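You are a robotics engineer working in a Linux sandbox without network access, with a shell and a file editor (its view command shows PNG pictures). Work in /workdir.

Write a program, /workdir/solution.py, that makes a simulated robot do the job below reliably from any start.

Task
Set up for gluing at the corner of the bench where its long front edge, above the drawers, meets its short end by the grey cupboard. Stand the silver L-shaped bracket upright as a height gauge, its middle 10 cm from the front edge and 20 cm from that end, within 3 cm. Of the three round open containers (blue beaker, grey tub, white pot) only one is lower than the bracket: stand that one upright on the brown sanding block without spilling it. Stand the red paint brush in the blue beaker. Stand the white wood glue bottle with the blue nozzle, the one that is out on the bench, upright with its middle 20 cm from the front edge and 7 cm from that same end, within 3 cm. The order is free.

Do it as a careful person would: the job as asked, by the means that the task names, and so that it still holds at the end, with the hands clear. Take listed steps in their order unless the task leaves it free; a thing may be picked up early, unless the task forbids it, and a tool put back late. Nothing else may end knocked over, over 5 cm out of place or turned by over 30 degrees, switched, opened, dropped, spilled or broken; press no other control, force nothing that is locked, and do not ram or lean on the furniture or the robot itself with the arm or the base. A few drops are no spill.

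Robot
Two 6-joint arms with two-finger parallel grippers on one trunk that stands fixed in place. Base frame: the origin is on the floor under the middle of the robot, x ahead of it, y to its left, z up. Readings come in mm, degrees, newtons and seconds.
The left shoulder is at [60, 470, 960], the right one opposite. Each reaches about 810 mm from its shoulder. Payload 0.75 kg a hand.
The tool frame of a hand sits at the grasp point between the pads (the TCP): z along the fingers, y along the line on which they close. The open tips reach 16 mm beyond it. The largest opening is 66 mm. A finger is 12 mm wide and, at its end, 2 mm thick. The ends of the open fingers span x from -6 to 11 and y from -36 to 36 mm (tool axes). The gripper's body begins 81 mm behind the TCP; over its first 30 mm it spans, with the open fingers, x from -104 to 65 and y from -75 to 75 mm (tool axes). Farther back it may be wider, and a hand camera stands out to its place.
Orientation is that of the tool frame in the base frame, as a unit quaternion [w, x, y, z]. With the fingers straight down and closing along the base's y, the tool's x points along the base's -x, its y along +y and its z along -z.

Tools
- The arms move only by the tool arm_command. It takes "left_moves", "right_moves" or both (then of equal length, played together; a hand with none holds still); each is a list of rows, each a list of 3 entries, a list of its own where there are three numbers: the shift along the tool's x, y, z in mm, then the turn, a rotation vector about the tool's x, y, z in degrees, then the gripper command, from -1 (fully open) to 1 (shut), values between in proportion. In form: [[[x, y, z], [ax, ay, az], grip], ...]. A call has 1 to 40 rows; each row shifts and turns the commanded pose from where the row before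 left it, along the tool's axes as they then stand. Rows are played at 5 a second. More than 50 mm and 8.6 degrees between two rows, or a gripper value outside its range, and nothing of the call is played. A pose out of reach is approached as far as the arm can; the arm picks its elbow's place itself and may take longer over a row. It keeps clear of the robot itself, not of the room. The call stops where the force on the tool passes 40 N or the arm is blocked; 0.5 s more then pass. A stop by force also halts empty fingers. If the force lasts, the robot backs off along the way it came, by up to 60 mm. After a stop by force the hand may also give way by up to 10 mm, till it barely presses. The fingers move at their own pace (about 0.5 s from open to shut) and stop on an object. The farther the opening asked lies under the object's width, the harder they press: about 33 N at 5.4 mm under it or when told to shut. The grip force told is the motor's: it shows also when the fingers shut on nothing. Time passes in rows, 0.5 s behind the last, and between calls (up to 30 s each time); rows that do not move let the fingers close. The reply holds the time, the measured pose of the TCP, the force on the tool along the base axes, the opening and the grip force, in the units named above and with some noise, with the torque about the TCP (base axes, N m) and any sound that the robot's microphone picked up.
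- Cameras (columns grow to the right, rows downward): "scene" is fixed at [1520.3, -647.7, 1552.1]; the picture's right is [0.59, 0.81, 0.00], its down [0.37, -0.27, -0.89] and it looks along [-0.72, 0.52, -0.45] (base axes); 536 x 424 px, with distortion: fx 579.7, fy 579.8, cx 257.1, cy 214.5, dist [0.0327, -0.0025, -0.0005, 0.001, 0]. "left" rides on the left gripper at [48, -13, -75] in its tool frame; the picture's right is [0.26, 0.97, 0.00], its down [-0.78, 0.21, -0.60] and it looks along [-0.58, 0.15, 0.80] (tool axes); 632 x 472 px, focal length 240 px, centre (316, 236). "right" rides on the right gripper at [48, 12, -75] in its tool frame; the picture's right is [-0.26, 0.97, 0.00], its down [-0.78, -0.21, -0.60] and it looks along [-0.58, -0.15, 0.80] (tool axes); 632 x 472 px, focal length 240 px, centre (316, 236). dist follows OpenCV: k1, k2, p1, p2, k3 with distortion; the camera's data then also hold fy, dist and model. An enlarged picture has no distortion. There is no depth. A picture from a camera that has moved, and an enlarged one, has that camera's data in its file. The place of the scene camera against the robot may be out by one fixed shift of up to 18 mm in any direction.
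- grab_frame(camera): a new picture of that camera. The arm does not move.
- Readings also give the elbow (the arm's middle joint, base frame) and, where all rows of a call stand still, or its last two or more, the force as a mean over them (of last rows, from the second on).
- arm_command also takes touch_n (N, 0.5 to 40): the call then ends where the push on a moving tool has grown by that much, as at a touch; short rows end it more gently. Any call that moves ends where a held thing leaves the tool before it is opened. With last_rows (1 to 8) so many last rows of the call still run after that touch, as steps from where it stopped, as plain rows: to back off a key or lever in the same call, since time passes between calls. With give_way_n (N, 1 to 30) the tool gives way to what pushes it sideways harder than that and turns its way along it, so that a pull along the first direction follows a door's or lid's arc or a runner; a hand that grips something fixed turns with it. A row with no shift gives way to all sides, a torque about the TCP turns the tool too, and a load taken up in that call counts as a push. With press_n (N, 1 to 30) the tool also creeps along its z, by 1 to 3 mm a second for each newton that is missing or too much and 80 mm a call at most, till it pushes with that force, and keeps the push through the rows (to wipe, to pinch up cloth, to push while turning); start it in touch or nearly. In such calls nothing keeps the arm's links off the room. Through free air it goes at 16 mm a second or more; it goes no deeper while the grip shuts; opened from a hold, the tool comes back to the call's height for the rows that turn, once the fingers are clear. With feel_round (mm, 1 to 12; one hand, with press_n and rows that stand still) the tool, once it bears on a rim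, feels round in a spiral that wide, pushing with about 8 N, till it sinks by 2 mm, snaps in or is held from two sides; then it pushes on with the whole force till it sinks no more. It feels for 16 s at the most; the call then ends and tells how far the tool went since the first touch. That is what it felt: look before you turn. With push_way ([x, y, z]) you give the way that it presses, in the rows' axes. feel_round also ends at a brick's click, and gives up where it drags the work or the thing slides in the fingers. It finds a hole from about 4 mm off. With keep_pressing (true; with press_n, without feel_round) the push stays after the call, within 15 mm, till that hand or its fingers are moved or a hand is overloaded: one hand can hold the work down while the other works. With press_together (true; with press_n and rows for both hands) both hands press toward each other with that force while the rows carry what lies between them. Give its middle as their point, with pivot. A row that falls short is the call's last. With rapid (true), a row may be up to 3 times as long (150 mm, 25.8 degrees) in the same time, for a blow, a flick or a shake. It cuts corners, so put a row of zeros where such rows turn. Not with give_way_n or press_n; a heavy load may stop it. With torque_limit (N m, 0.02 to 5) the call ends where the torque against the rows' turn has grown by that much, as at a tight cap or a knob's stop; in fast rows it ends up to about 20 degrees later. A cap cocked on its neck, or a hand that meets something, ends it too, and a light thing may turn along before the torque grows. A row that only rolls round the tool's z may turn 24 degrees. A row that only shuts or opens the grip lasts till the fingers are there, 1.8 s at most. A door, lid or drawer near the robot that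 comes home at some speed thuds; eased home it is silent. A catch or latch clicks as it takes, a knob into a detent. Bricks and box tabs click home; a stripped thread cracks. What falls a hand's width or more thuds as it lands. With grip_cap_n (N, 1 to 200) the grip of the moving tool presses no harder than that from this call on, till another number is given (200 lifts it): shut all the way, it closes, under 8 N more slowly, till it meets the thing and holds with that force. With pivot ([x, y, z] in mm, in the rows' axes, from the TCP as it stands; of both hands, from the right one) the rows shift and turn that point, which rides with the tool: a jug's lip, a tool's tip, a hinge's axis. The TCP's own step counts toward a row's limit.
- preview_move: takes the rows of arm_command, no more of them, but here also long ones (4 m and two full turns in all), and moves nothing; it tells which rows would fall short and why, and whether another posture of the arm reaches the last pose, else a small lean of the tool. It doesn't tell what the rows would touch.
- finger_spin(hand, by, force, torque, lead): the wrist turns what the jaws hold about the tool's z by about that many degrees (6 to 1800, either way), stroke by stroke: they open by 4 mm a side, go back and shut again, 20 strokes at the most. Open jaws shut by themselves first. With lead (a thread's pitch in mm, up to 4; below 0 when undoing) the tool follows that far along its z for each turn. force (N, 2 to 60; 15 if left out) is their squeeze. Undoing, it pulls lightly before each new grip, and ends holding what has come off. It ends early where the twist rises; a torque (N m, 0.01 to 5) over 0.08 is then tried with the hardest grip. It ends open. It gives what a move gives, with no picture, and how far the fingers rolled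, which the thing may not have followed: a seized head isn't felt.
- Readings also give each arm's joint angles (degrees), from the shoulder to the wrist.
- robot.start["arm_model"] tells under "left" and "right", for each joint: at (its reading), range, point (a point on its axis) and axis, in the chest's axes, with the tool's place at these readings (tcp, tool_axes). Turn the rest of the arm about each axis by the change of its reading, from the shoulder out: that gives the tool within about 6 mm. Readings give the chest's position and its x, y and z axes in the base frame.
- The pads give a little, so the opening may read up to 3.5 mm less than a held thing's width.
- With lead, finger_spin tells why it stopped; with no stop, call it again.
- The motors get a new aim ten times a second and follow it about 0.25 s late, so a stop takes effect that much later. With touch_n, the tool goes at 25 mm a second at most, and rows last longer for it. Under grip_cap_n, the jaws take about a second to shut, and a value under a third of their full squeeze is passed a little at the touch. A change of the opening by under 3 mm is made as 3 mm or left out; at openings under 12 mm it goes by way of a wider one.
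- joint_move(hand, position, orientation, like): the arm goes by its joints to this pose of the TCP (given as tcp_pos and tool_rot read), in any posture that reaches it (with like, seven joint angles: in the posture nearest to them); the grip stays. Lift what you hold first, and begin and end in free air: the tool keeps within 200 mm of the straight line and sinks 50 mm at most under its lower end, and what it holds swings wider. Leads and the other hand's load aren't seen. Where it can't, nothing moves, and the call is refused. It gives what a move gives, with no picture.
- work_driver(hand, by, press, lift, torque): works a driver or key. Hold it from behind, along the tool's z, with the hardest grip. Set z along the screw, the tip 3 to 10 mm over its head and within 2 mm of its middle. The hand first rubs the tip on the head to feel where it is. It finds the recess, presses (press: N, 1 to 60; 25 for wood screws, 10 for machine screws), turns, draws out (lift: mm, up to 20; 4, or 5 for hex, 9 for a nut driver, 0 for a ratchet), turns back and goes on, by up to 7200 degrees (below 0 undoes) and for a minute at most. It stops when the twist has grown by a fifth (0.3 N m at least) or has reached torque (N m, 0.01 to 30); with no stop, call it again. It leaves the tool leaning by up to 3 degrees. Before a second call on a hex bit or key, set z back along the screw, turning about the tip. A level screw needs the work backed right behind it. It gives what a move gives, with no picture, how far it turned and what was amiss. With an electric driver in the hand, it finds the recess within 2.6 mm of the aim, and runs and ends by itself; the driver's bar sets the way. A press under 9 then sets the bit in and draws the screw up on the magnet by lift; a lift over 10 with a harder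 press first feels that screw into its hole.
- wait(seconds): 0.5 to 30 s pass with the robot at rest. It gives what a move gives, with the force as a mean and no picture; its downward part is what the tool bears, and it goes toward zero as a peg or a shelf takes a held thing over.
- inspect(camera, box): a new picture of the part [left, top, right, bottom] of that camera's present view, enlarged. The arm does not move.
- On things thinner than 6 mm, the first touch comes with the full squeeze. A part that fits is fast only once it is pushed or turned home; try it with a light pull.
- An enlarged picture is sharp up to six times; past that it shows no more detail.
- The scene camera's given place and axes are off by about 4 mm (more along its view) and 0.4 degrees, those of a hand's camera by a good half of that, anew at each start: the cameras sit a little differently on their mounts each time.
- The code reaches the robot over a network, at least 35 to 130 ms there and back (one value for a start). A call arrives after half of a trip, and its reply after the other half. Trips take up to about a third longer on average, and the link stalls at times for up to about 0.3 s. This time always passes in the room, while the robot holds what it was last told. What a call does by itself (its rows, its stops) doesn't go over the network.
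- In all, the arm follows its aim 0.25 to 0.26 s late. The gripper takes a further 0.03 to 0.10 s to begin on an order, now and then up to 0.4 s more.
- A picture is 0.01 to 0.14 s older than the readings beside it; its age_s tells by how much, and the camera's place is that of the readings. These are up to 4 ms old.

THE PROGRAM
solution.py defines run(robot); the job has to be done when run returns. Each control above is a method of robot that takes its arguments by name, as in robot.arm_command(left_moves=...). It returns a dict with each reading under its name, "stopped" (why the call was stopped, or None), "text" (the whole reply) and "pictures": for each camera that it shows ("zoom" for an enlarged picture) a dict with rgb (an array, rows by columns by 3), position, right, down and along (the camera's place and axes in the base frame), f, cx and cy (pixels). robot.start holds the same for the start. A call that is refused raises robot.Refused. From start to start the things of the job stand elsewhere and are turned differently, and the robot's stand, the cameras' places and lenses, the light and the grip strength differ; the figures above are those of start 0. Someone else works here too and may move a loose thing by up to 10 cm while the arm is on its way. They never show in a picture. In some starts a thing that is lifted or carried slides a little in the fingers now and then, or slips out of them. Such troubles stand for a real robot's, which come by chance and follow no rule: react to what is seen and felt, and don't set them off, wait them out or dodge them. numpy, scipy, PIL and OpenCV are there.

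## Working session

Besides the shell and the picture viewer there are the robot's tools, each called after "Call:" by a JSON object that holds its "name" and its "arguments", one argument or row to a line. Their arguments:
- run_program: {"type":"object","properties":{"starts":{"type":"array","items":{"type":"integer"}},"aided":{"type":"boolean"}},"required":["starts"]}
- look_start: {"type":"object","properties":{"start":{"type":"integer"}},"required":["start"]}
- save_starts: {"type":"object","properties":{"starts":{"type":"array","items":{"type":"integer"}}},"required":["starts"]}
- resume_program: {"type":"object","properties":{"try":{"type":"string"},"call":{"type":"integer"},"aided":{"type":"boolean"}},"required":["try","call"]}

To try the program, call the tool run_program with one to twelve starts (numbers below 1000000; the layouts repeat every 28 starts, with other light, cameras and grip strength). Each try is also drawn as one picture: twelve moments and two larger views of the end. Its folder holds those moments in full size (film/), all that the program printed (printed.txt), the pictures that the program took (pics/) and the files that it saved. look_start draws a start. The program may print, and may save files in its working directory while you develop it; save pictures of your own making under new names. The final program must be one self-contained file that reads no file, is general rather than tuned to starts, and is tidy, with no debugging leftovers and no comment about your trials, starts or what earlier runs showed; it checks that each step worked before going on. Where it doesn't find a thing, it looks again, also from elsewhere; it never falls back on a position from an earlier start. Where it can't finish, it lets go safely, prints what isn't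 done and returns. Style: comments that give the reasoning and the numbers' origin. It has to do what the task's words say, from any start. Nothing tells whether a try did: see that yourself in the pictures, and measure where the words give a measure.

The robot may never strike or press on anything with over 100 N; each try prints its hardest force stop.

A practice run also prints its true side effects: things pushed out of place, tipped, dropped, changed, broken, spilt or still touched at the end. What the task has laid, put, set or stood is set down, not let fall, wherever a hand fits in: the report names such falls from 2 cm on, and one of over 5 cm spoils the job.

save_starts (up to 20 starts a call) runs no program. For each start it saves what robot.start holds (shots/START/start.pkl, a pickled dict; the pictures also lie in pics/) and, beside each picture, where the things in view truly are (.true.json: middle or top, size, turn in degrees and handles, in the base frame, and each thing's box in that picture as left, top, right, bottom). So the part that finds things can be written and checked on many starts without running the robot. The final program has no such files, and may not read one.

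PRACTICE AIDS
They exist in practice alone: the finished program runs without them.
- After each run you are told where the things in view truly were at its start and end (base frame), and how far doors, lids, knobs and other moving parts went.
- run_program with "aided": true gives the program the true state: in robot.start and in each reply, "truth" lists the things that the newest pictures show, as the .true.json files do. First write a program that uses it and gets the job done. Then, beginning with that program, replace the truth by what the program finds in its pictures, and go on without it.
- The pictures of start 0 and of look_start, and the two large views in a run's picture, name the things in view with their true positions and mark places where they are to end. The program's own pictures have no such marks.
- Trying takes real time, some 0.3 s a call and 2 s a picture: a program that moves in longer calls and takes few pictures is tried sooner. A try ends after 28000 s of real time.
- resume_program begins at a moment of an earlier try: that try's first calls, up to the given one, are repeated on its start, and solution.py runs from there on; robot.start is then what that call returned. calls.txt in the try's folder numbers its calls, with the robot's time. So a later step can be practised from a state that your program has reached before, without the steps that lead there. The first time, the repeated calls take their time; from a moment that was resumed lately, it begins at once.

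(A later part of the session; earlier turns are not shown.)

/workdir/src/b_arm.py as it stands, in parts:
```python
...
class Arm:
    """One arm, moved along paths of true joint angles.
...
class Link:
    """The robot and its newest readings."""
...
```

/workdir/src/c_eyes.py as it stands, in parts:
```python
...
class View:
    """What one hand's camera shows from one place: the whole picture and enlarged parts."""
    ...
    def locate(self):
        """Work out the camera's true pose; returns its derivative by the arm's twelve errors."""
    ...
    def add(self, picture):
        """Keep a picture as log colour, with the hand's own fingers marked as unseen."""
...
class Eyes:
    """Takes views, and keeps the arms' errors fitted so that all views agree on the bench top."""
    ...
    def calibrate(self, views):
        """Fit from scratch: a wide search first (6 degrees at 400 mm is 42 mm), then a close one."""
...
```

```bash
cd /workdir && ls -la . src dev runs
```

```text
.:
total 64
drwxr-xr-x  8 agent agent  4096 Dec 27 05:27 .
drwxr-xr-x 22 root  root   4096 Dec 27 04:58 ..
drwxr-xr-x  2 agent agent  4096 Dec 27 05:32 dev
drwxr-xr-x  2 agent agent  4096 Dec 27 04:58 pics
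drwxr-xr-x 10 agent agent  4096 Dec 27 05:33 runs
drwxr-xr-x 42 agent agent  4096 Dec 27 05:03 shots
-rw-r--r--  1 agent agent 26773 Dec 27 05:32 solution.py
drwxr-xr-x  2 agent agent  4096 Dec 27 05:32 src
drwxr-xr-x  3 agent agent  4096 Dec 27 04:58 start0

dev:
total 11060
drwxr-xr-x 2 agent agent    4096 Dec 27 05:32 .
drwxr-xr-x 8 agent agent    4096 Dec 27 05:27 ..
-rw-r--r-- 1 agent agent 1517869 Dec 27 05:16 a.png
-rw-r--r-- 1 agent agent     592 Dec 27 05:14 an1.py
-rw-r--r-- 1 agent agent     955 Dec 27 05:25 an2.py
-rw-r--r-- 1 agent agent    6528 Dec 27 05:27 ba.py
-rw-r--r-- 1 agent agent    1852 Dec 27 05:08 base0.py
-rw-r--r-- 1 agent agent    2520 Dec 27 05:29 design.py
-rw-r--r-- 1 agent agent    2979 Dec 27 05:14 k0.py
-rw-r--r-- 1 agent agent    1127 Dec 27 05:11 kin0.py
-rw-r--r-- 1 agent agent 5675278 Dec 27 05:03 m_right.png
-rw-r--r-- 1 agent agent 4064632 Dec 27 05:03 m_scene.png
-rw-r--r-- 1 agent agent    1413 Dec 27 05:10 reg0.py
-rw-r--r-- 1 agent agent    3158 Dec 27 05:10 reg1.py
-rw-r--r-- 1 agent agent    1507 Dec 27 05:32 run_survey.py
-rw-r--r-- 1 agent agent     874 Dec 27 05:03 tab.py
-rw-r--r-- 1 agent agent     876 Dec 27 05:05 tab2.py

runs:
total 40
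drwxr-xr-x 10 agent agent 4096 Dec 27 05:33 .
drwxr-xr-x  8 agent agent 4096 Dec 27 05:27 ..
drwxr-xr-x  4 agent agent 4096 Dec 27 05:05 003_start8
drwxr-xr-x  4 agent agent 4096 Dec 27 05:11 004_start4
drwxr-xr-x  4 agent agent 4096 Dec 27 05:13 005_start4
drwxr-xr-x  4 agent agent 4096 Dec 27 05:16 006_start2
drwxr-xr-x  4 agent agent 4096 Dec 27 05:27 007_start1
drwxr-xr-x  4 agent agent 4096 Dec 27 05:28 007_start13
drwxr-xr-x  4 agent agent 4096 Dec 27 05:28 007_start6
drwxr-xr-x  4 agent agent 4096 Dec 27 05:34 008_start1

src:
total 36
drwxr-xr-x 2 agent agent  4096 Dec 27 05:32 .
drwxr-xr-x 8 agent agent  4096 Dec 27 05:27 ..
-rw-r--r-- 1 agent agent  6228 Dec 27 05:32 a_geom.py
-rw-r--r-- 1 agent agent  6951 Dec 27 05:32 b_arm.py
-rw-r--r-- 1 agent agent 12087 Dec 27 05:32 c_eyes.py
```

```bash
cd /workdir && cat src/a_geom.py src/b_arm.py
```

```text
import cv2
import numpy as np
from scipy import ndimage
from scipy.optimize import least_squares
from scipy.spatial.transform import Rotation

# Units are mm and degrees, in the base frame. A pose is a 4 x 4 matrix.

BENCH = 850.0  # height of the bench top
UP = np.array([0.0, 0.0, 1.0])


class Trouble(Exception):
    """A step did not work; the caller looks afresh and tries again."""


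# ---------------------------------------------------------------- geometry

def spin(axis, degrees):
    """Pose (or array of poses) that turns about axis 0, 1 or 2."""
    a = np.radians(np.asarray(degrees, float))
    i, j = (axis + 1) % 3, (axis + 2) % 3
    pose = np.tile(np.eye(4), a.shape + (1, 1))
    pose[..., i, i] = pose[..., j, j] = np.cos(a)
    pose[..., j, i] = np.sin(a)
    pose[..., i, j] = -np.sin(a)
    return pose


def shift(x=0.0, y=0.0, z=0.0):
    """Pose (or array of poses) that only shifts."""
    x, y, z = np.broadcast_arrays(x, y, z)
    pose = np.tile(np.eye(4), x.shape + (1, 1))
    pose[..., 0, 3], pose[..., 1, 3], pose[..., 2, 3] = x, y, z
    return pose


def screw(twist):
    """Pose from a shift and a rotation vector."""
    pose = shift(*twist[:3])
    pose[:3, :3] = Rotation.from_rotvec(twist[3:], degrees=True).as_matrix()
    return pose


def twist_between(a, b):
    """Shift and rotation vector from pose a to pose b, along a's axes."""
    step = np.linalg.solve(a, b)
    return np.r_[step[:3, 3], Rotation.from_matrix(step[:3, :3]).as_rotvec(degrees=True)]


def carry(pose, points):
    """Points (n x 3) given in a pose's frame, in the base frame."""
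    return np.asarray(points) @ np.swapaxes(pose[..., :3, :3], -1, -2) + pose[..., None, :3, 3]


def flat(x, y, yaw=0.0, z=BENCH):
    """Pose of a thing that stands or lies level."""
    return shift(x, y, z) @ spin(2, yaw)


def pointing(heading, tilt, roll=0.0):
    """Fingers down, swung up by tilt toward heading; at roll 0 the camera is underneath."""
    return spin(2, heading) @ spin(1, 180.0 - np.asarray(tilt, float)) @ spin(2, roll)


def bearing(vector):
    return np.degrees(np.arctan2(vector[..., 1], vector[..., 0]))


def wrap(degrees):
    return (degrees + 180.0) % 360.0 - 180.0


def grid(*ranges):
    """Every combination of the given values, as one flat array for each range."""
    return [g.ravel() for g in np.meshgrid(*ranges, indexing="ij")]


class Chain:
    """Kinematics of one arm. The lengths follow from robot.start["arm_model"]."""

    UPPER, CRANK, FORE, HAND = 305.94, 11.31, 300.0, 200.0

    def __init__(self, side, start):
        self.sign = 1.0 if side == "right" else -1.0  # the left arm's joints are mirrored
        self.shoulder = np.add(start["arm_model"][side]["point"][1], start["chest position"])

    def frames(self, q):
        """A frame on each of the six joints, then the tool's."""
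        q = np.asarray(q, float)
        base = shift(*self.shoulder) @ spin(2, self.sign * q[..., 0])
        upper = base @ spin(1, q[..., 1] + self.CRANK)
        fore = upper @ shift(z=self.UPPER) @ spin(1, q[..., 2] - self.CRANK)
        rolled = fore @ shift(z=self.FORE) @ spin(2, self.sign * q[..., 3])
        hand = rolled @ spin(1, q[..., 4])
        tool = hand @ spin(2, self.sign * q[..., 5]) @ shift(z=self.HAND)
        return base, upper, fore, rolled, hand, tool

    def tool(self, q):
        return self.frames(q)[-1]

    def jacobian(self, q):
        """The tool's shift and turn, along the base axes, for one degree of each joint."""
        frames = self.frames(q)
        columns = []
        for frame, k in zip(frames, (2, 1, 1, 2, 1, 2)):
            axis = frame[:3, k] * (self.sign if k == 2 else 1.0)
            columns.append(np.r_[np.radians(np.cross(axis, frames[-1][:3, 3] - frame[:3, 3])), axis])
        return np.array(columns).T

    def joints(self, pose):
        """Joint angles with the elbow up and the wrist bent forward; NaN out of reach."""
        wrist = pose[..., :3, 3] - self.HAND * pose[..., :3, 2] - self.shoulder
        out, high = np.hypot(wrist[..., 0], wrist[..., 1]), wrist[..., 2]
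        cosine = (out**2 + high**2 - self.UPPER**2 - self.FORE**2) / (2 * self.UPPER * self.FORE)
        bend = np.arccos(np.where(abs(cosine) <= 1, cosine, np.nan))
        lean = np.degrees(np.arctan2(out, high) - np.arctan2(
            self.FORE * np.sin(bend), self.UPPER + self.FORE * np.cos(bend)))
        bend = np.degrees(bend)
        rest = spin(1, -lean - bend) @ spin(2, -bearing(wrist)) @ pose
        return np.stack([self.sign * bearing(wrist), lean - self.CRANK, bend + self.CRANK,
                         self.sign * bearing(rest[..., :3, 2]),
                         np.degrees(np.arccos(np.clip(rest[..., 2, 2], -1, 1))),
                         self.sign * np.degrees(np.arctan2(rest[..., 2, 1], -rest[..., 2, 0]))], -1)

    def lead(self, q, way):
        """How far each joint's aim must run ahead to move it that way (+1 or -1) against friction.

        Measured as aim minus reading over random moves. The shoulder's friction grows with
        the reach and, with the sag, puts the tool up to 25 mm low when it lifts.
        """
        _, _, fore, _, hand, tool = self.frames(q)
        elbow, wrist, tip = (np.linalg.norm(f[:2, 3] - self.shoulder[:2]) for f in (fore, hand, tool))
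        load = 1.5 * elbow / 300 + 1.45 * (wrist - elbow) / 300 + 0.25 * (tip - wrist) / 200
        return np.where(way > 0, [0.14, -0.2 * load, 0.0, 0.15, 0.2, 0.18],
                        [-0.14, -0.95 * load, -0.65, -0.15, -0.2, -0.18])

    @staticmethod
    def strain(q):
        """0 in an easy posture, growing near a limit, infinite where the arm should not go.

        The limits keep some degrees off the joints' ends, off the straight wrist (which would
        whirl) and off the straight elbow (where friction reads as a force near the 40 N stop).
        """
        q = np.asarray(q)
        low, high = np.array([-80, -50, 27, -150, 14, -168]), np.array([100, 66, 150, 150, 121, 168])
        room = np.minimum(q - low, high - q) / [10, 8, 28, 40, 14, 15]
        with np.errstate(invalid="ignore"):
            return np.where((room >= 0).all(-1), (np.clip(1 - room, 0, 1) ** 2).sum(-1), np.inf)


# ---------------------------------------------------------------- the arms

OPEN = 66.0  # widest opening
TIP = 16.0  # the finger tips lie this far beyond the TCP


def hand_balls(opening):
    """Balls (x, y, z, radius; tool frame) that cover a hand. The first 18 are the fingers.

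    The sizes come from the robot's description and from side views of a hand.
    """
    balls = [(x, side * (opening / 2 + y), z, r) for side in (-1, 1)
             for xs, y, z, r in (((-4, 4), 1.5, 13.5, 2.5), ((-6, 6), 5.5, -1, 5), ((-11, 11), 12, -20, 8),
                                 ((-17, 17), 18, -44, 11), ((0,), 19, -62, 17)) for x in xs]
    balls += [(x, y, -90, 17) for x in (-10, 10) for y in (-60, -20, 20, 60)]  # rail
    balls += [(48, y, -79, 15) for y in (-12, 12)]  # camera
    balls += [(-90, y, -115, 27) for y in (-8, 8)] + [(-50, 0, -120, 18)]  # box across from it
    balls += [(-12, 0, -120, 32), (0, 0, -160, 36), (0, 0, -200, 38)]  # motor and wrist
    return np.array(balls, float)


def placed(pose, balls):
    """Balls given in a pose's frame (or in each of many), in the base frame."""
    centres = carry(pose, balls[:, :3])
    return np.concatenate([centres, np.broadcast_to(balls[:, 3:], centres.shape[:-1] + (1,))], -1)


class Arm:
    """One arm, moved along paths of true joint angles.

    The readings are off by a fixed angle at each joint, and the camera sits a little off its
    mount. `error` holds those twelve numbers; Eyes works them out from pictures.
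    """

    def __init__(self, link, side):
        self.link, self.side = link, side
        self.chain = Chain(side, link.state)
        self.error = np.zeros(12)
        self.asked = OPEN  # the opening last ordered
        self.load = np.zeros((0, 4))  # balls that cover what the hand holds, in the tool frame
        self.forget_aim()

    def forget_aim(self):
        """The aim is never told: take it to lie in the middle of each joint's friction."""
        self.way = np.zeros(6)
        self.aim = self.reading() + self.lead(self.reading(), self.way)

    def lead(self, q, way):
        """Friction lead for a way between -1 and 1."""
        ahead, back = self.chain.lead(q, np.ones(6)), self.chain.lead(q, -np.ones(6))
        return (ahead + back) / 2 + way * (ahead - back) / 2

    def reading(self):
        """Joint angles as read; the TCP reading refines their 0.1 degree steps."""
        q = np.delete(self.link.state[self.side + "_joint angles"], 2)
        miss = self.link.state[self.side + "_tcp_pos"] - self.chain.tool(q)[:3, 3]
        return q + np.linalg.lstsq(self.chain.jacobian(q)[:3], miss, rcond=0.15)[0]

    @property
    def q(self):
        return self.reading() + self.error[:6]

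    @property
    def pose(self):
        return self.chain.tool(self.q)

    @property
    def opening(self):
        return self.link.state[self.side + "_grip_width"]

    def balls(self):
        """Balls that cover hand and forearm, in the base frame."""
        fore = self.chain.frames(self.q)[2]
        forearm = np.array([(0, 0, z, 36) for z in range(0, 300, 50)], float)
        return np.vstack([placed(self.pose, hand_balls(self.opening)), placed(fore, forearm)])

    def play(self, rows, **options):
        for first in range(0, len(rows), 40):
            self.link.state = self.link.robot.arm_command(
                **{self.side + "_moves": rows[first:first + 40]}, **options)
            if self.link.state["stopped"]:
                self.forget_aim()
                raise Trouble(f"{self.side} arm stopped: {self.link.state['stopped']}")

    def row(self, twist=np.zeros(6)):
        return [twist[:3].tolist(), twist[3:].tolist(), float(1 - 2 * self.asked / OPEN)]

    def set_jaws(self, opening, **options):
        self.asked = opening
        self.play([self.row(), self.row()], **options)

    def drive(self, points, eagerness=1.0):
        """One row for each set of joint angles, with the aim leading by each joint's friction."""
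        q = self.q
        origin = self.aim - q - self.lead(q, self.way)
        turning = q.copy()  # where each joint was farthest along its present way
        rows = []
        for point in points:
            turns = (abs(point - turning) > 0.07) & ((point - turning) * self.way <= 0)
            self.way = np.where(turns, np.sign(point - turning) * eagerness, self.way)
            turning = np.where((point - turning) * self.way > 0, point, turning)
            aim = origin + point + self.lead(point, self.way)
            size = twist_between(self.chain.tool(self.aim), self.chain.tool(aim))
            parts = int(max(np.linalg.norm(size[:3]) / 47, np.linalg.norm(size[3:]) / 8)) + 1  # row limits
            poses = self.chain.tool(np.linspace(self.aim, aim, parts + 1))
            rows += [self.row(twist_between(a, b)) for a, b in zip(poses, poses[1:])]
            self.aim = aim
        self.play(rows)

    def follow(self, path, pace=30.0):
        """Run a path of joint angles, easing in and out, at up to `pace` mm a row."""
        path = np.vstack([self.q, path])
        # The length is that of the part of the hand which goes farthest, so turns count too.
        marks = carry(self.chain.tool(path), [(0, 0, 0), (0, 0, -200), (-170, 0, -90), (0, 170, -90)])
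        along = np.r_[0, np.cumsum(np.linalg.norm(np.diff(marks, axis=0), axis=2).max(1) + 1e-6)]
        count = max(2, int(np.ceil(along[-1] / pace * np.pi / 2)))
        at = along[-1] * (1 - np.cos(np.pi * np.arange(1, count + 1) / count)) / 2
        self.drive(np.array([np.interp(at, along, column) for column in path.T]).T)

    def settle(self, pose, within=1.5, tries=4):
        """Nudge the joints till the tool is at the pose. Returns how far off it still is."""
        q = self.chain.joints(pose)
        for attempt in range(tries + 1):
            miss = twist_between(self.pose, pose)
            off = np.linalg.norm(miss[:3])
            if attempt == tries or off <= within and np.linalg.norm(miss[3:]) < 1.5:
                return off
            self.drive([q], eagerness=0.7)  # rather short than past: a second turn would hunt

    def line(self, start, goal):
        """Joint angles along the straight way between two poses."""
        twist = twist_between(start, goal)
        count = int(max(np.linalg.norm(twist[:3]) / 8, np.linalg.norm(twist[3:]) / 4)) + 1
        return self.chain.joints(np.array([start @ screw(twist * k / count) for k in range(1, count + 1)]))

    def slide(self, goal, pace=12.0):
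        """Go straight to a pose nearby."""
        path = self.line(self.pose, goal)
        if not np.isfinite(path).all() or abs(np.diff(np.vstack([self.q, path]), axis=0)).max() > 45:
            raise Trouble(f"the {self.side} arm cannot go straight there")
        self.follow(path, pace)


class Link:
    """The robot and its newest readings."""

    def __init__(self, robot):
        self.robot, self.state = robot, robot.start
```

```bash
cd /workdir && cat src/c_eyes.py dev/run_survey.py
```

```text
# ---------------------------------------------------------------- pictures and calibration

class Sheet:
    """A square-on map of a level plane: `size` mm round a middle, `pitch` mm a pixel."""

    def __init__(self, middle, size, pitch):
        self.pitch = pitch
        self.corner = np.asarray(middle[:2], float) - np.divide(size, 2)
        self.shape = tuple(np.broadcast_to(np.divide(size, pitch), 2).astype(int)[::-1])

    def place(self, column, row):
        return self.corner + self.pitch * np.stack([column, row], -1)

    def pixel(self, xy):
        return (np.asarray(xy)[..., :2] - self.corner) / self.pitch

    def distance(self, xy):
        """Each pixel's distance from a place."""
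        rows, columns = np.ogrid[:self.shape[0], :self.shape[1]]
        column, row = self.pixel(xy)
        return self.pitch * np.hypot(columns - column, rows - row)


WORK = (560.0, 0.0), (760, 920)  # middle and size of the area that the arms reach over the bench


def blur(image, sigma):
    return cv2.GaussianBlur(image, (0, 0), sigma)


class View:
    """What one hand's camera shows from one place: the whole picture and enlarged parts."""

    def __init__(self, arm, picture):
        self.arm, self.q, self.opening = arm, arm.reading(), arm.opening
        self.told = shift(*picture["position"])
        u, _, v = np.linalg.svd(np.array([picture[k] for k in ("right", "down", "along")]).T)
        self.told[:3, :3] = u @ v
        self.own = np.zeros(6)  # what the arm's errors leave unexplained in this one view
        self.pictures = []
        self.locate()
        self.add(picture)

    def locate(self):
        """Work out the camera's true pose; returns its derivative by the arm's twelve errors."""
        chain, error = self.arm.chain, self.arm.error
        self.tool = chain.tool(self.q + error[:6])
        self.pose = self.tool @ np.linalg.solve(chain.tool(self.q), self.told) @ screw(error[6:])
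        slope = chain.jacobian(self.q + error[:6])
        slope[:3] += np.radians(np.cross(slope[3:].T, self.pose[:3, 3] - self.tool[:3, 3]).T)
        slope = np.hstack([slope, np.kron(np.eye(2), self.pose[:3, :3])])
        self.pose[:3, :3] = screw(self.own)[:3, :3] @ self.pose[:3, :3]
        self.pose[:3, 3] += self.own[:3]
        return slope

    def add(self, picture):
        """Keep a picture as log colour, with the hand's own fingers marked as unseen."""
        lens = np.array([[picture["f"], 0, picture["cx"] - 0.5], [0, picture["f"], picture["cy"] - 0.5], [0, 0, 1]])
        seen = np.full(picture["rgb"].shape[:2], 255, np.uint8)
        to_camera = np.linalg.solve(self.pose, self.tool)
        for side in (-1, 1):
            # A finger's outline from side views, with about 2 mm to spare.
            corners = [(x * wide, side * (self.opening / 2 + y), z) for x in (-1, 1) for wide, ys, z in (
                (8, (-2, 4), 18), (21, (2, 22), -22), (30, (5, 32), -45), (25, (6, 32), -62)) for y in ys]
            points = carry(to_camera, corners)
            pixels = points @ lens.T / np.maximum(points[:, 2:], 2.0)
            cv2.fillConvexPoly(seen, cv2.convexHull(pixels[:, :2].astype(np.int32)), 0)
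        self.pictures.append((lens, np.dstack([picture["rgb"], seen])))

    def project(self, points, lens=None):
        """Pixels of base-frame points in the whole picture, or under another lens."""
        lens = self.pictures[0][0] if lens is None else lens
        points = (np.asarray(points) - self.pose[:3, 3]) @ self.pose[:3, :3] @ lens.T
        return points[..., :2] / np.maximum(points[..., 2:], 1.0)

    def flatten(self, sheet, z):
        """The view laid onto the level plane at height z: log colour, and where it is seen."""
        to_camera = np.linalg.inv(self.pose)[:3] @ np.array(
            [[sheet.pitch, 0, sheet.corner[0]], [0, sheet.pitch, sheet.corner[1]], [0, 0, z], [0, 0, 1]])
        rows, columns = np.ogrid[:sheet.shape[0], :sheet.shape[1]]
        usable = to_camera[2, 0] * columns + to_camera[2, 1] * rows + to_camera[2, 2] > 0
        usable &= sheet.distance(self.pose[:2, 3]) < 2.0 * (self.pose[2, 3] - z)  # flatter is all smear
        colour, seen = np.zeros(sheet.shape + (3,), np.uint8), np.zeros(sheet.shape, bool)
        for lens, image in self.pictures:  # the sharper ones come last
            laid = cv2.warpPerspective(image, lens @ to_camera, sheet.shape[::-1],
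                                       flags=cv2.INTER_LINEAR | cv2.WARP_INVERSE_MAP)
            here = (laid[..., 3] == 255) & usable
            np.copyto(colour, laid[..., :3], where=here[..., None])
            seen |= here
        return np.log(colour.astype(np.float32) + 8), seen

    def read_grain(self):
        """Note the wood's colour in this light, and its grain as a pattern of even contrast."""
        colour, seen = self.flatten(GRAIN, BENCH)
        soft = blur(colour, 2)
        red, yellow, light = soft[..., 0] - soft[..., 1], soft[..., 1] - soft[..., 2], soft.mean(2)
        # Anything beige first, wide enough for every colour cast; then what is near its median.
        beige = seen & (red > 0.08) & (red < 0.45) & (yellow > 0.1) & (yellow < 0.55) & (light > 3.7)
        self.wood = np.median(soft[beige], axis=0) if beige.sum() > 500 else np.log([180.0, 150.0, 110.0])
        wood = seen & (light > 3.7) & (abs(red - self.wood[0] + self.wood[1]) < 0.09) & (
            abs(yellow - self.wood[1] + self.wood[2]) < 0.12)
        wood = cv2.erode(wood.astype(np.uint8), np.ones((7, 7))).astype(np.float32)

        def mean(image, sigma):
            return blur(image * wood, sigma) / (blur(wood, sigma) + 1e-3)

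        grain = (mean(colour.mean(2), 1) - mean(colour.mean(2), 4)) * wood
        self.grain = np.clip(grain / (np.sqrt(mean(grain**2, 8)) + 2e-3), -2, 2)
        self.on_wood, self.grain_pose = wood > 0, self.pose.copy()

    def meet_bench(self, rays):
        """Where rays (camera frame) meet the bench, and the derivative by the camera's pose."""
        rays = rays @ self.pose[:3, :3].T
        rays = rays * (BENCH - self.pose[2, 3]) / rays[:, 2:]
        moves = np.concatenate([np.tile(np.eye(3), (len(rays), 1, 1)),
                                np.radians(np.cross(np.eye(3), rays[:, None])).transpose(0, 2, 1)], 2)
        return self.pose[:2, 3] + rays[:, :2], moves[:, :2] - (rays[:, :2] / rays[:, 2:])[..., None] * moves[:, 2:]


GRAIN = Sheet(*WORK, 0.8)  # the grain's streaks are 1 to 2 mm wide


def tie(a, b, reach, step=36):
    """Spots of wood grain that two views share, as rays of each; sought within `reach` mm."""
    half, reach = 24, int(reach / GRAIN.pitch)
    shared = cv2.blur((a.on_wood & b.on_wood).astype(np.float32), (2 * half, 2 * half))
    edge, found = half + reach, []
    for row in range(edge, GRAIN.shape[0] - edge, step):
        for column in range(edge, GRAIN.shape[1] - edge, step):
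            if shared[row, column] < 0.7:
                continue
            fit = cv2.matchTemplate(b.grain[row - edge:row + edge, column - edge:column + edge],
                                    a.grain[row - half:row + half, column - half:column + half],
                                    cv2.TM_CCOEFF_NORMED)
            _, peak, _, (i, j) = cv2.minMaxLoc(fit)
            if peak < 0.4 or not (0 < i < 2 * reach and 0 < j < 2 * reach):
                continue
            n = fit[j - 1:j + 2, i - 1:i + 2]  # a paraboloid through these gives the fraction of a pixel
            skew = (n[2, 2] + n[0, 0] - n[0, 2] - n[2, 0]) / 4
            curve = np.array([[n[1, 2] + n[1, 0] - 2 * peak, skew], [skew, n[2, 1] + n[0, 1] - 2 * peak]])
            if np.linalg.det(curve) > 1e-9:
                di, dj = np.linalg.solve(curve, [(n[1, 0] - n[1, 2]) / 2, (n[0, 1] - n[2, 1]) / 2])
                if max(abs(di), abs(dj)) < 1.5:
                    found.append((column, row, column + i - reach + di, row + j - reach + dj))
    found = np.reshape(found, (-1, 4))
    rays = [carry(np.linalg.inv(view.grain_pose), np.c_[GRAIN.place(*pixels.T), np.full(len(found), BENCH)])
            for view, pixels in ((a, found[:, :2]), (b, found[:, 2:]))]
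    return a, b, rays[0], rays[1]


class Eyes:
    """Takes views, and keeps the arms' errors fitted so that all views agree on the bench top."""

    # Expected size of each joint's error, of the mount's, and of one view's own (mm, degrees).
    ARM_SPREAD = [1.5, 0.8, 1.0, 3.0, 2.5, 3.0, 1.5, 1.5, 2.5, 0.25, 0.25, 0.25]
    OWN_SPREAD = [0.5, 0.5, 0.5, 0.1, 0.1, 0.1]

    def __init__(self, link, arms):
        self.link, self.arms = link, arms
        self.survey, self.views, self.ties = [], [], []

    def shoot(self, arm, boxes):
        view = View(arm, self.link.robot.grab_frame(camera=arm.side)["pictures"][arm.side])
        for box in boxes:
            view.add(self.link.robot.inspect(camera=arm.side, box=box)["pictures"]["zoom"])
        return view

    def partners(self, view, others, count):
        """The views that share most wood with it. From 60 mm apart the floor no longer matches."""
        shared = [(view.on_wood[::8, ::8] & other.on_wood[::8, ::8]).sum()
                  * (np.linalg.norm(view.pose[:3, 3] - other.pose[:3, 3]) > 60) for other in others]
        return [others[k] for k in np.argsort(shared)[::-1][:count] if shared[k]]

    def adjust(self, tolerances):
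        """Gauss-Newton steps on all errors; ties off by more than each tolerance count little."""
        count, own = len(self.views), 12 * len(self.arms)
        spread = np.r_[self.ARM_SPREAD * len(self.arms), self.OWN_SPREAD * count]
        index = {view: 6 * k + np.arange(6) for k, view in enumerate(self.views)}
        for tolerance in tolerances:
            chain = np.hstack([np.zeros((6 * count, own)), np.eye(6 * count)])
            for view in self.views:
                first = 12 * self.arms.index(view.arm)
                chain[index[view], first:first + 12] = view.locate()
            curve, slope, agreeing = np.zeros((6 * count, 6 * count)), np.zeros(6 * count), dict.fromkeys(self.views, 0)
            for a, b, rays_a, rays_b in self.ties:
                (at_a, by_a), (at_b, by_b) = a.meet_bench(rays_a), b.meet_bench(rays_b)
                miss, by = at_a - at_b, np.concatenate([by_a, -by_b], 2)
                # Misses count in parts of the cameras' height, or lowering both would seem a gain.
                by[:, :, [2, 8]] -= miss[..., None] / (a.pose[2, 3] + b.pose[2, 3] - 2 * BENCH)
                square = (miss**2).sum(1)
                weight = (tolerance / (tolerance**2 + square)) ** 2
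                both = np.r_[index[a], index[b]]
                curve[np.ix_(both, both)] += np.einsum("n,nij,nik->jk", weight, by, by)
                slope[both] += np.einsum("n,nij,ni->j", weight, by, miss)
                for view in (a, b):
                    agreeing[view] += int((square < 1).sum())
            now = np.concatenate([arm.error for arm in self.arms] + [view.own for view in self.views])
            now -= np.linalg.solve(chain.T @ curve @ chain + np.diag(spread**-2), chain.T @ slope + now / spread**2)
            for k, arm in enumerate(self.arms):
                arm.error = now[12 * k:12 * k + 12]
            for view in self.views:
                view.own = now[own + index[view]]
        for view in self.views:
            view.locate()
        return agreeing

    def calibrate(self, views):
        """Fit from scratch: a wide search first (6 degrees at 400 mm is 42 mm), then a close one."""
        self.survey, self.views = list(views), list(views)
        for reach, step, tolerances in ((48, 44, (20, 20, 10, 10, 5, 5, 3, 2, 1)), (7, 32, (3, 2, 1, 1, 0.7))):
            for view in views:
                view.read_grain()
            pairs = {frozenset((view, other)) for view in views for arm in self.arms
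                     for other in self.partners(view, [v for v in views if v.arm is arm], 2)}
            self.ties = [tie(*sorted(pair, key=views.index), reach, step) for pair in pairs]
            agreeing = self.adjust(tolerances)
        return agreeing

import pickle,time
SURVEY={'left':[(430,170,-40,10,0),(400,120,20,10,-40),(520,340,-80,40,160),(480,230,-60,10,10),(300,80,20,40,-160)],
        'right':[(500,-270,25,10,0),(450,-170,-10,10,50),(600,-340,70,40,-160),(530,-290,60,10,10),(350,-50,-10,40,160)]}
def run(robot):
    link=Link(robot);arms=[Arm(link,s) for s in('left','right')];eyes=Eyes(link,arms);log=[]
    def go(arm,q):
        for up in np.arange(0,40,4.):
            path=np.linspace(arm.q,q,30);path[:,1]-=up*np.sin(np.linspace(0,np.pi,30))
            b=placed(arm.chain.tool(path),hand_balls(66))
            if (b[...,2]-b[...,3]).min()>1050:break
        arm.follow(path,40);T=arm.chain.tool(q);e=twist_between(arm.pose,T)
        off=arm.settle(T,1.5) if 1 else 0
        print(arm.side,up,e.round(1),round(off,1),link.state['clock'])
    park={a:a.chain.joints(shift(300,a.chain.shoulder[1],1160)@pointing(0,0)) for a in arms}
    for a in arms:go(a,park[a])
    for a in arms:
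        for x,y,*o in SURVEY[a.side]:
            go(a,a.chain.joints(shift(x,y,1082)@pointing(*o)))
            pics=[robot.grab_frame(camera=a.side)['pictures'][a.side]]+[robot.inspect(camera=a.side,box=b)['pictures']['zoom'] for b in([158,150,474,386],[20,0,336,236],[296,0,612,236])]
            log.append((a.side,{k:v for k,v in link.state.items() if k not in('pictures','truth','text')},pics))
        go(a,park[a])
    truth={t['name']:t for t in robot.grab_frame(camera='scene')['truth']}
    pickle.dump((log,truth),open('survey.pkl','wb'))
```

View /workdir/start0/pics/000_scene.png

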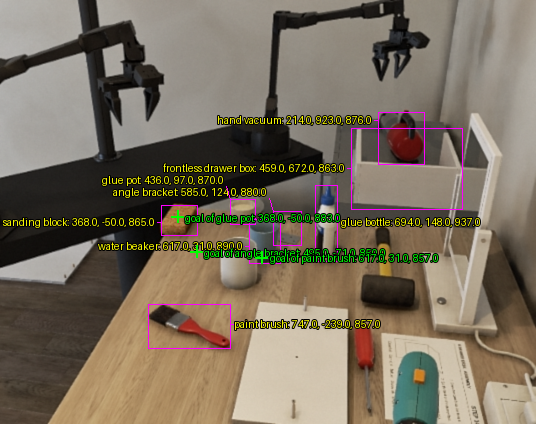

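```bash
cd /workdir && ls runs/008_start1 runs/008_start1/pics | head -70; cat runs/008_start1/printed.txt; cat dev/ba.py | head -80
```

```text
runs/008_start1:
calls.txt
film
film.png
pics
printed.txt
solution.py
survey.pkl

runs/008_start1/pics:
000_left.json
000_left.png
000_right.json
000_right.png
000_scene.json
000_scene.png
009_left.json
009_left.png
010_zoom.json
010_zoom.png
011_zoom.json
011_zoom.png
012_zoom.json
012_zoom.png
015_left.json
015_left.png
016_zoom.json
016_zoom.png
017_zoom.json
017_zoom.png
018_zoom.json
018_zoom.png
023_left.json
023_left.png
024_zoom.json
024_zoom.png
025_zoom.json
025_zoom.png
026_zoom.json
026_zoom.png
031_left.json
031_left.png
032_zoom.json
032_zoom.png
033_zoom.json
033_zoom.png
034_zoom.json
034_zoom.png
040_left.json
040_left.png
041_zoom.json
041_zoom.png
042_zoom.json
042_zoom.png
043_zoom.json
043_zoom.png
053_right.json
053_right.png
054_zoom.json
054_zoom.png
055_zoom.json
055_zoom.png
056_zoom.json
056_zoom.png
060_right.json
060_right.png
061_zoom.json
061_zoom.png
062_zoom.json
062_zoom.png
left 0.0 [ 2.2  2.5 -1.5  0.1 -0.6 -0.2] 0.7 3.8
right 0.0 [ 0.6 -1.3 -0.9  0.  -0.4  0.1] 0.5 8.7
left 0.0 [-2.1 -4.   3.7 -0.   0.2  0.1] 0.7 13.6
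left 0.0 [-0.3 -0.2  0.3  0.  -0.1  0.2] 0.5 19.0
left 4.0 [ 1.9  2.  -3.3  0.2  0.5 -0.2] 1.2 25.1
left 4.0 [-1.2  2.   6.9  0.3  0.5  0. ] 0.5 35.9
left 4.0 [ 0.5 -1.3 -1.4 -0.3  0.8  0.1] 0.8 44.8
left 0.0 [-0.3  1.3  3.6  0.6  0.5 -0.5] 1.4 55.5
right 0.0 [-0.9  1.  -2.9 -0.1 -0.8  0. ] 1.2 61.3
right 0.0 [ 2.1  1.2  5.   0.6 -0.3  0.1] 0.2 66.5
right 4.0 [ 0.1 -0.4  0.3  0.7  0.2  0.1] 0.5 71.5
right 4.0 [ 0.5 -1.3 -0.6  0.4 -0.1 -0. ] 1.0 83.9
right 4.0 [-1.8 -2.2  3.7 -0.7  0.  -0.6] 1.2 92.3
right 0.0 [ 1.8  0.6  0.7 -0.6 -0.1  0.3] 0.8 103.6
import sys,pickle,time
exec(open('src/a_geom.py').read())
np.set_printoptions(suppress=True,linewidth=200,precision=2)
START=pickle.load(open('shots/0/start.pkl','rb'))
CH={h:Chain(h,START) for h in('left','right')}
RES=0.8;X0,Y0=200,-420;N=(875,1050)
def campose(p):
    T=np.eye(4);T[:3,:3]=np.array([p['right'],p['down'],p['along']]).T;T[:3,3]=p['position']
    u,_,v=np.linalg.svd(T[:3,:3]);T[:3,:3]=u@v;return T
class Shot:
    def __init__(s,tiles):
        s.tiles=tiles;p=tiles[0];s.cam=p['cam'];s.read=campose(p);s.pose=s.read.copy();s.own=np.zeros(6)
        if s.cam!='scene':
            a=np.array(p['read'][s.cam+'_joint angles'])[[0,1,3,4,5,6]];s.q=a;s.ch=CH[s.cam];s.F=np.array(p['read'][s.cam+'_force'])
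    def rect(s,z=BENCH):
        out=np.zeros((N[1],N[0],3),np.uint8)
        E=np.linalg.inv(s.pose)[:3]@np.array([[RES,0,X0],[0,RES,Y0],[0,0,z],[0,0,1]])
        for p in s.tiles:
            H=np.array([[p['f'],0,p['cx']-.5],[0,p['f'],p['cy']-.5],[0,0,1]])@E
            im=cv2.warpPerspective(p['rgb'],H,N,flags=cv2.INTER_LINEAR|cv2.WARP_INVERSE_MAP)
            m=cv2.warpPerspective(np.full(p['rgb'].shape[:2],255,np.uint8),H,N,flags=cv2.INTER_LINEAR|cv2.WARP_INVERSE_MAP)==255
            out[m]=im[m]
        yy,xx=np.ogrid[:N[1],:N[0]];dep=E[2,0]*xx+E[2,1]*yy+E[2,2]
        out[dep<=0]=0
        if s.cam!='scene': out[np.hypot(X0+xx*RES-s.pose[0,3],Y0+yy*RES-s.pose[1,3])>1.7*(s.pose[2,3]-z)]=0
        return out
    def grain(s):
        im=s.rect();f=cv2.GaussianBlur(im.astype(np.float32),(0,0),2)+4
        a=np.log(f[...,0]/f[...,1]);b=np.log(f[...,1]/f[...,2]);l=np.log(f.mean(2))
        m=(a>.1)&(a<.45)&(b>.12)&(b<.55)&(l>3.6)
        a0,b0=np.median(a[m]),np.median(b[m])
        m=cv2.erode(((abs(a-a0)<.09)&(abs(b-b0)<.12)&(l>3.6)).astype(np.uint8),np.ones((7,7))).astype(np.float32)
        g=np.log(im.astype(np.float32).mean(2)+8)
        B=lambda x,s:cv2.GaussianBlur(x*m,(0,0),s)/(cv2.GaussianBlur(m,(0,0),s)+1e-3)
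        h=(B(g,1.0)-B(g,4))*m
        s.G=np.clip(h/(np.sqrt(B(h*h,8))+2e-3),-2,2);s.M=m;s.Gpose=s.pose.copy()
def match(a,b,rad,step=32):
    W=24;out=[];both=cv2.blur(a.M*b.M,(2*W,2*W))
    for y in range(W+rad,N[1]-W-rad,step):
        for x in range(W+rad,N[0]-W-rad,step):
            if both[y,x]<.7:continue
            r=cv2.matchTemplate(b.G[y-W-rad:y+W+rad,x-W-rad:x+W+rad],a.G[y-W:y+W,x-W:x+W],cv2.TM_CCOEFF_NORMED)
            _,v,_,(i,j)=cv2.minMaxLoc(r)
            if v>.4 and 0<i<2*rad and 0<j<2*rad:
                n=r[j-1:j+2,i-1:i+2];g=np.array([n[1,2]-n[1,0],n[2,1]-n[0,1]])/2;c=(n[2,2]+n[0,0]-n[0,2]-n[2,0])/4
                H=np.array([[n[1,2]+n[1,0]-2*v,c],[c,n[2,1]+n[0,1]-2*v]])
                if np.linalg.det(H)<=0:continue
                d=-np.linalg.solve(H,g)
                if abs(d).max()<1.5:out.append((x,y,x+i-rad+d[0],y+j-rad+d[1]))
    o=np.array(out).reshape(-1,4)
    ray=lambda s,p:carry(np.linalg.inv(s.Gpose),np.c_[X0+p[:,0]*RES,Y0+p[:,1]*RES,np.full(len(p),BENCH)])
    return a,b,ray(a,o[:,:2]),ray(b,o[:,2:])
NP=15+6
PRI=np.r_[[2,2,2,4,3,4],[.7,.7,.7],[2,2,3,.3,.3,.3],[1e-3]*6]
def place(s,th):
    # returns pose and jacobian of the camera twist (about the camera, base axes) wrt arm parameters
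    if s.cam=='scene':
        s.pose=s.read.copy();A=None
    else:
        t=th[s.cam];ld=s.ch.loads(s.q);q=s.q+t[:6];q[[1,2,4]]+=t[6:9]*ld*[1,1,np.cos(np.radians(s.q[3]))]
        T=s.ch.tool(q);s.pose=screw(t[15:21])@T@np.linalg.solve(s.ch.tool(s.q),s.read)@screw(t[9:15])
        J=s.ch.jacobian(q);J[:3]+=np.radians(np.cross(J[3:].T,s.pose[:3,3]-T[:3,3]).T)
        R=s.pose[:3,:3];Bs=np.eye(6);Bs[:3,3:]=np.radians(np.cross(np.eye(3),s.pose[:3,3]).T)
        A=np.c_[J,J[:,[1,2,4]]*ld*[1,1,np.cos(np.radians(s.q[3]))],np.kron(np.eye(2),R),Bs]
    c=s.pose[:3,3].copy();s.pose=shift(*c)@screw(s.own)@shift(*-c)@s.pose
    return A
def hit(s,ray):
    D=ray@s.pose[:3,:3].T;v=D*((BENCH-s.pose[2,3])/D[:,2:]);
    S=np.zeros((len(v),3,6));S[:,:,:3]=np.eye(3);S[:,:,3:]=np.radians(np.cross(np.eye(3)[None],v[:,None])).transpose(0,2,1)
    return s.pose[:2,3]+v[:,:2],S[:,:2]-(D[:,:2]/D[:,2:])[:,:,None]*S[:,2:],s.pose[2,3]-BENCH
def adjust(shots,ties,th,scales,own=(1,.2),pri=PRI):
    n=len(shots);idx={id(s):i for i,s in enumerate(shots)}
    for sc in scales:
        A=np.zeros((6*n,2*NP+6*n));A[:,2*NP:]=np.eye(6*n)
        for i,s in enumerate(shots):
            a=place(s,th)
            if a is not None:k=NP*(s.cam=='right');A[6*i:6*i+6,k:k+NP]=a
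        H=np.zeros((6*n,6*n));g=np.zeros(6*n);E=[]
        for a,b,ra,rb in ties:
            if not len(ra):continue
```

```bash
cd /workdir && cat > dev/lib.py <<'EOF'
import sys,pickle,time,glob,os
def src(*names):
    return ''.join(open(f).read() for f in sorted(glob.glob('/workdir/src/*.py')) if not names or os.path.basename(f)[0] in names)
EOF
cat > dev/off.py <<'EOF'
# offline replay of a survey
import sys,pickle,time,glob,os
for f in sorted(glob.glob('/workdir/src/*.py')): exec(compile(open(f).read(),f,'exec'))
np.set_printoptions(suppress=True,linewidth=200,precision=2)
START=pickle.load(open('/workdir/shots/0/start.pkl','rb'))
class FakeRobot: start=START
def load(run,cache=True):
    log,truth=pickle.load(open(run+'/survey.pkl','rb'))
    link=Link(FakeRobot);link.state=dict(START);link.state.update(log[0][1])
    arms=[Arm(link,s) for s in('left','right')];eyes=Eyes(link,arms);views=[]
    for side,state,pics in log:
        link.state=state;v=View(arms[side=='right'],pics[0])
        for p in pics[1:]:v.add(p)
        views.append(v)
    if cache and os.path.exists(run+'/cal.pkl'):
        errs,owns,woods=pickle.load(open(run+'/cal.pkl','rb'))
        for a,e in zip(arms,errs):a.error=e
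        for v,o,w in zip(views,owns,woods):v.own=o;v.wood=w;v.locate()
        eyes.survey=list(views);eyes.views=list(views)
    else:
        t=time.process_time();ag=eyes.calibrate(views);print(run,'cpu',round(time.process_time()-t,1),list(ag.values()))
        for a in arms:print(a.error)
        print('own',np.array([v.own for v in views]).std(0))
        pickle.dump(([a.error for a in arms],[v.own for v in views],[v.wood for v in views]),open(run+'/cal.pkl','wb'))
    return eyes,views,truth
if __name__=='__main__':
    for r in sys.argv[1:]:load(r,False)
EOF
time python3 dev/off.py runs/008_start1
```

```text
runs/008_start1 cpu 4.9 [487, 209, 288, 360, 645, 284, 111, 683, 212, 567]
[ 1.71  0.16 -0.08 -3.65 -1.07 -3.35  0.53 -1.43 -3.06 -0.08  0.23  0.19]
[ 0.03  0.06 -0.14 -1.42  1.45 -0.58 -1.4   0.2   0.18  0.17  0.05  0.08]
own [0.12 0.1  0.22 0.06 0.06 0.03]
real	0m5.128s
user	0m5.412s
sys	0m0.208s
```

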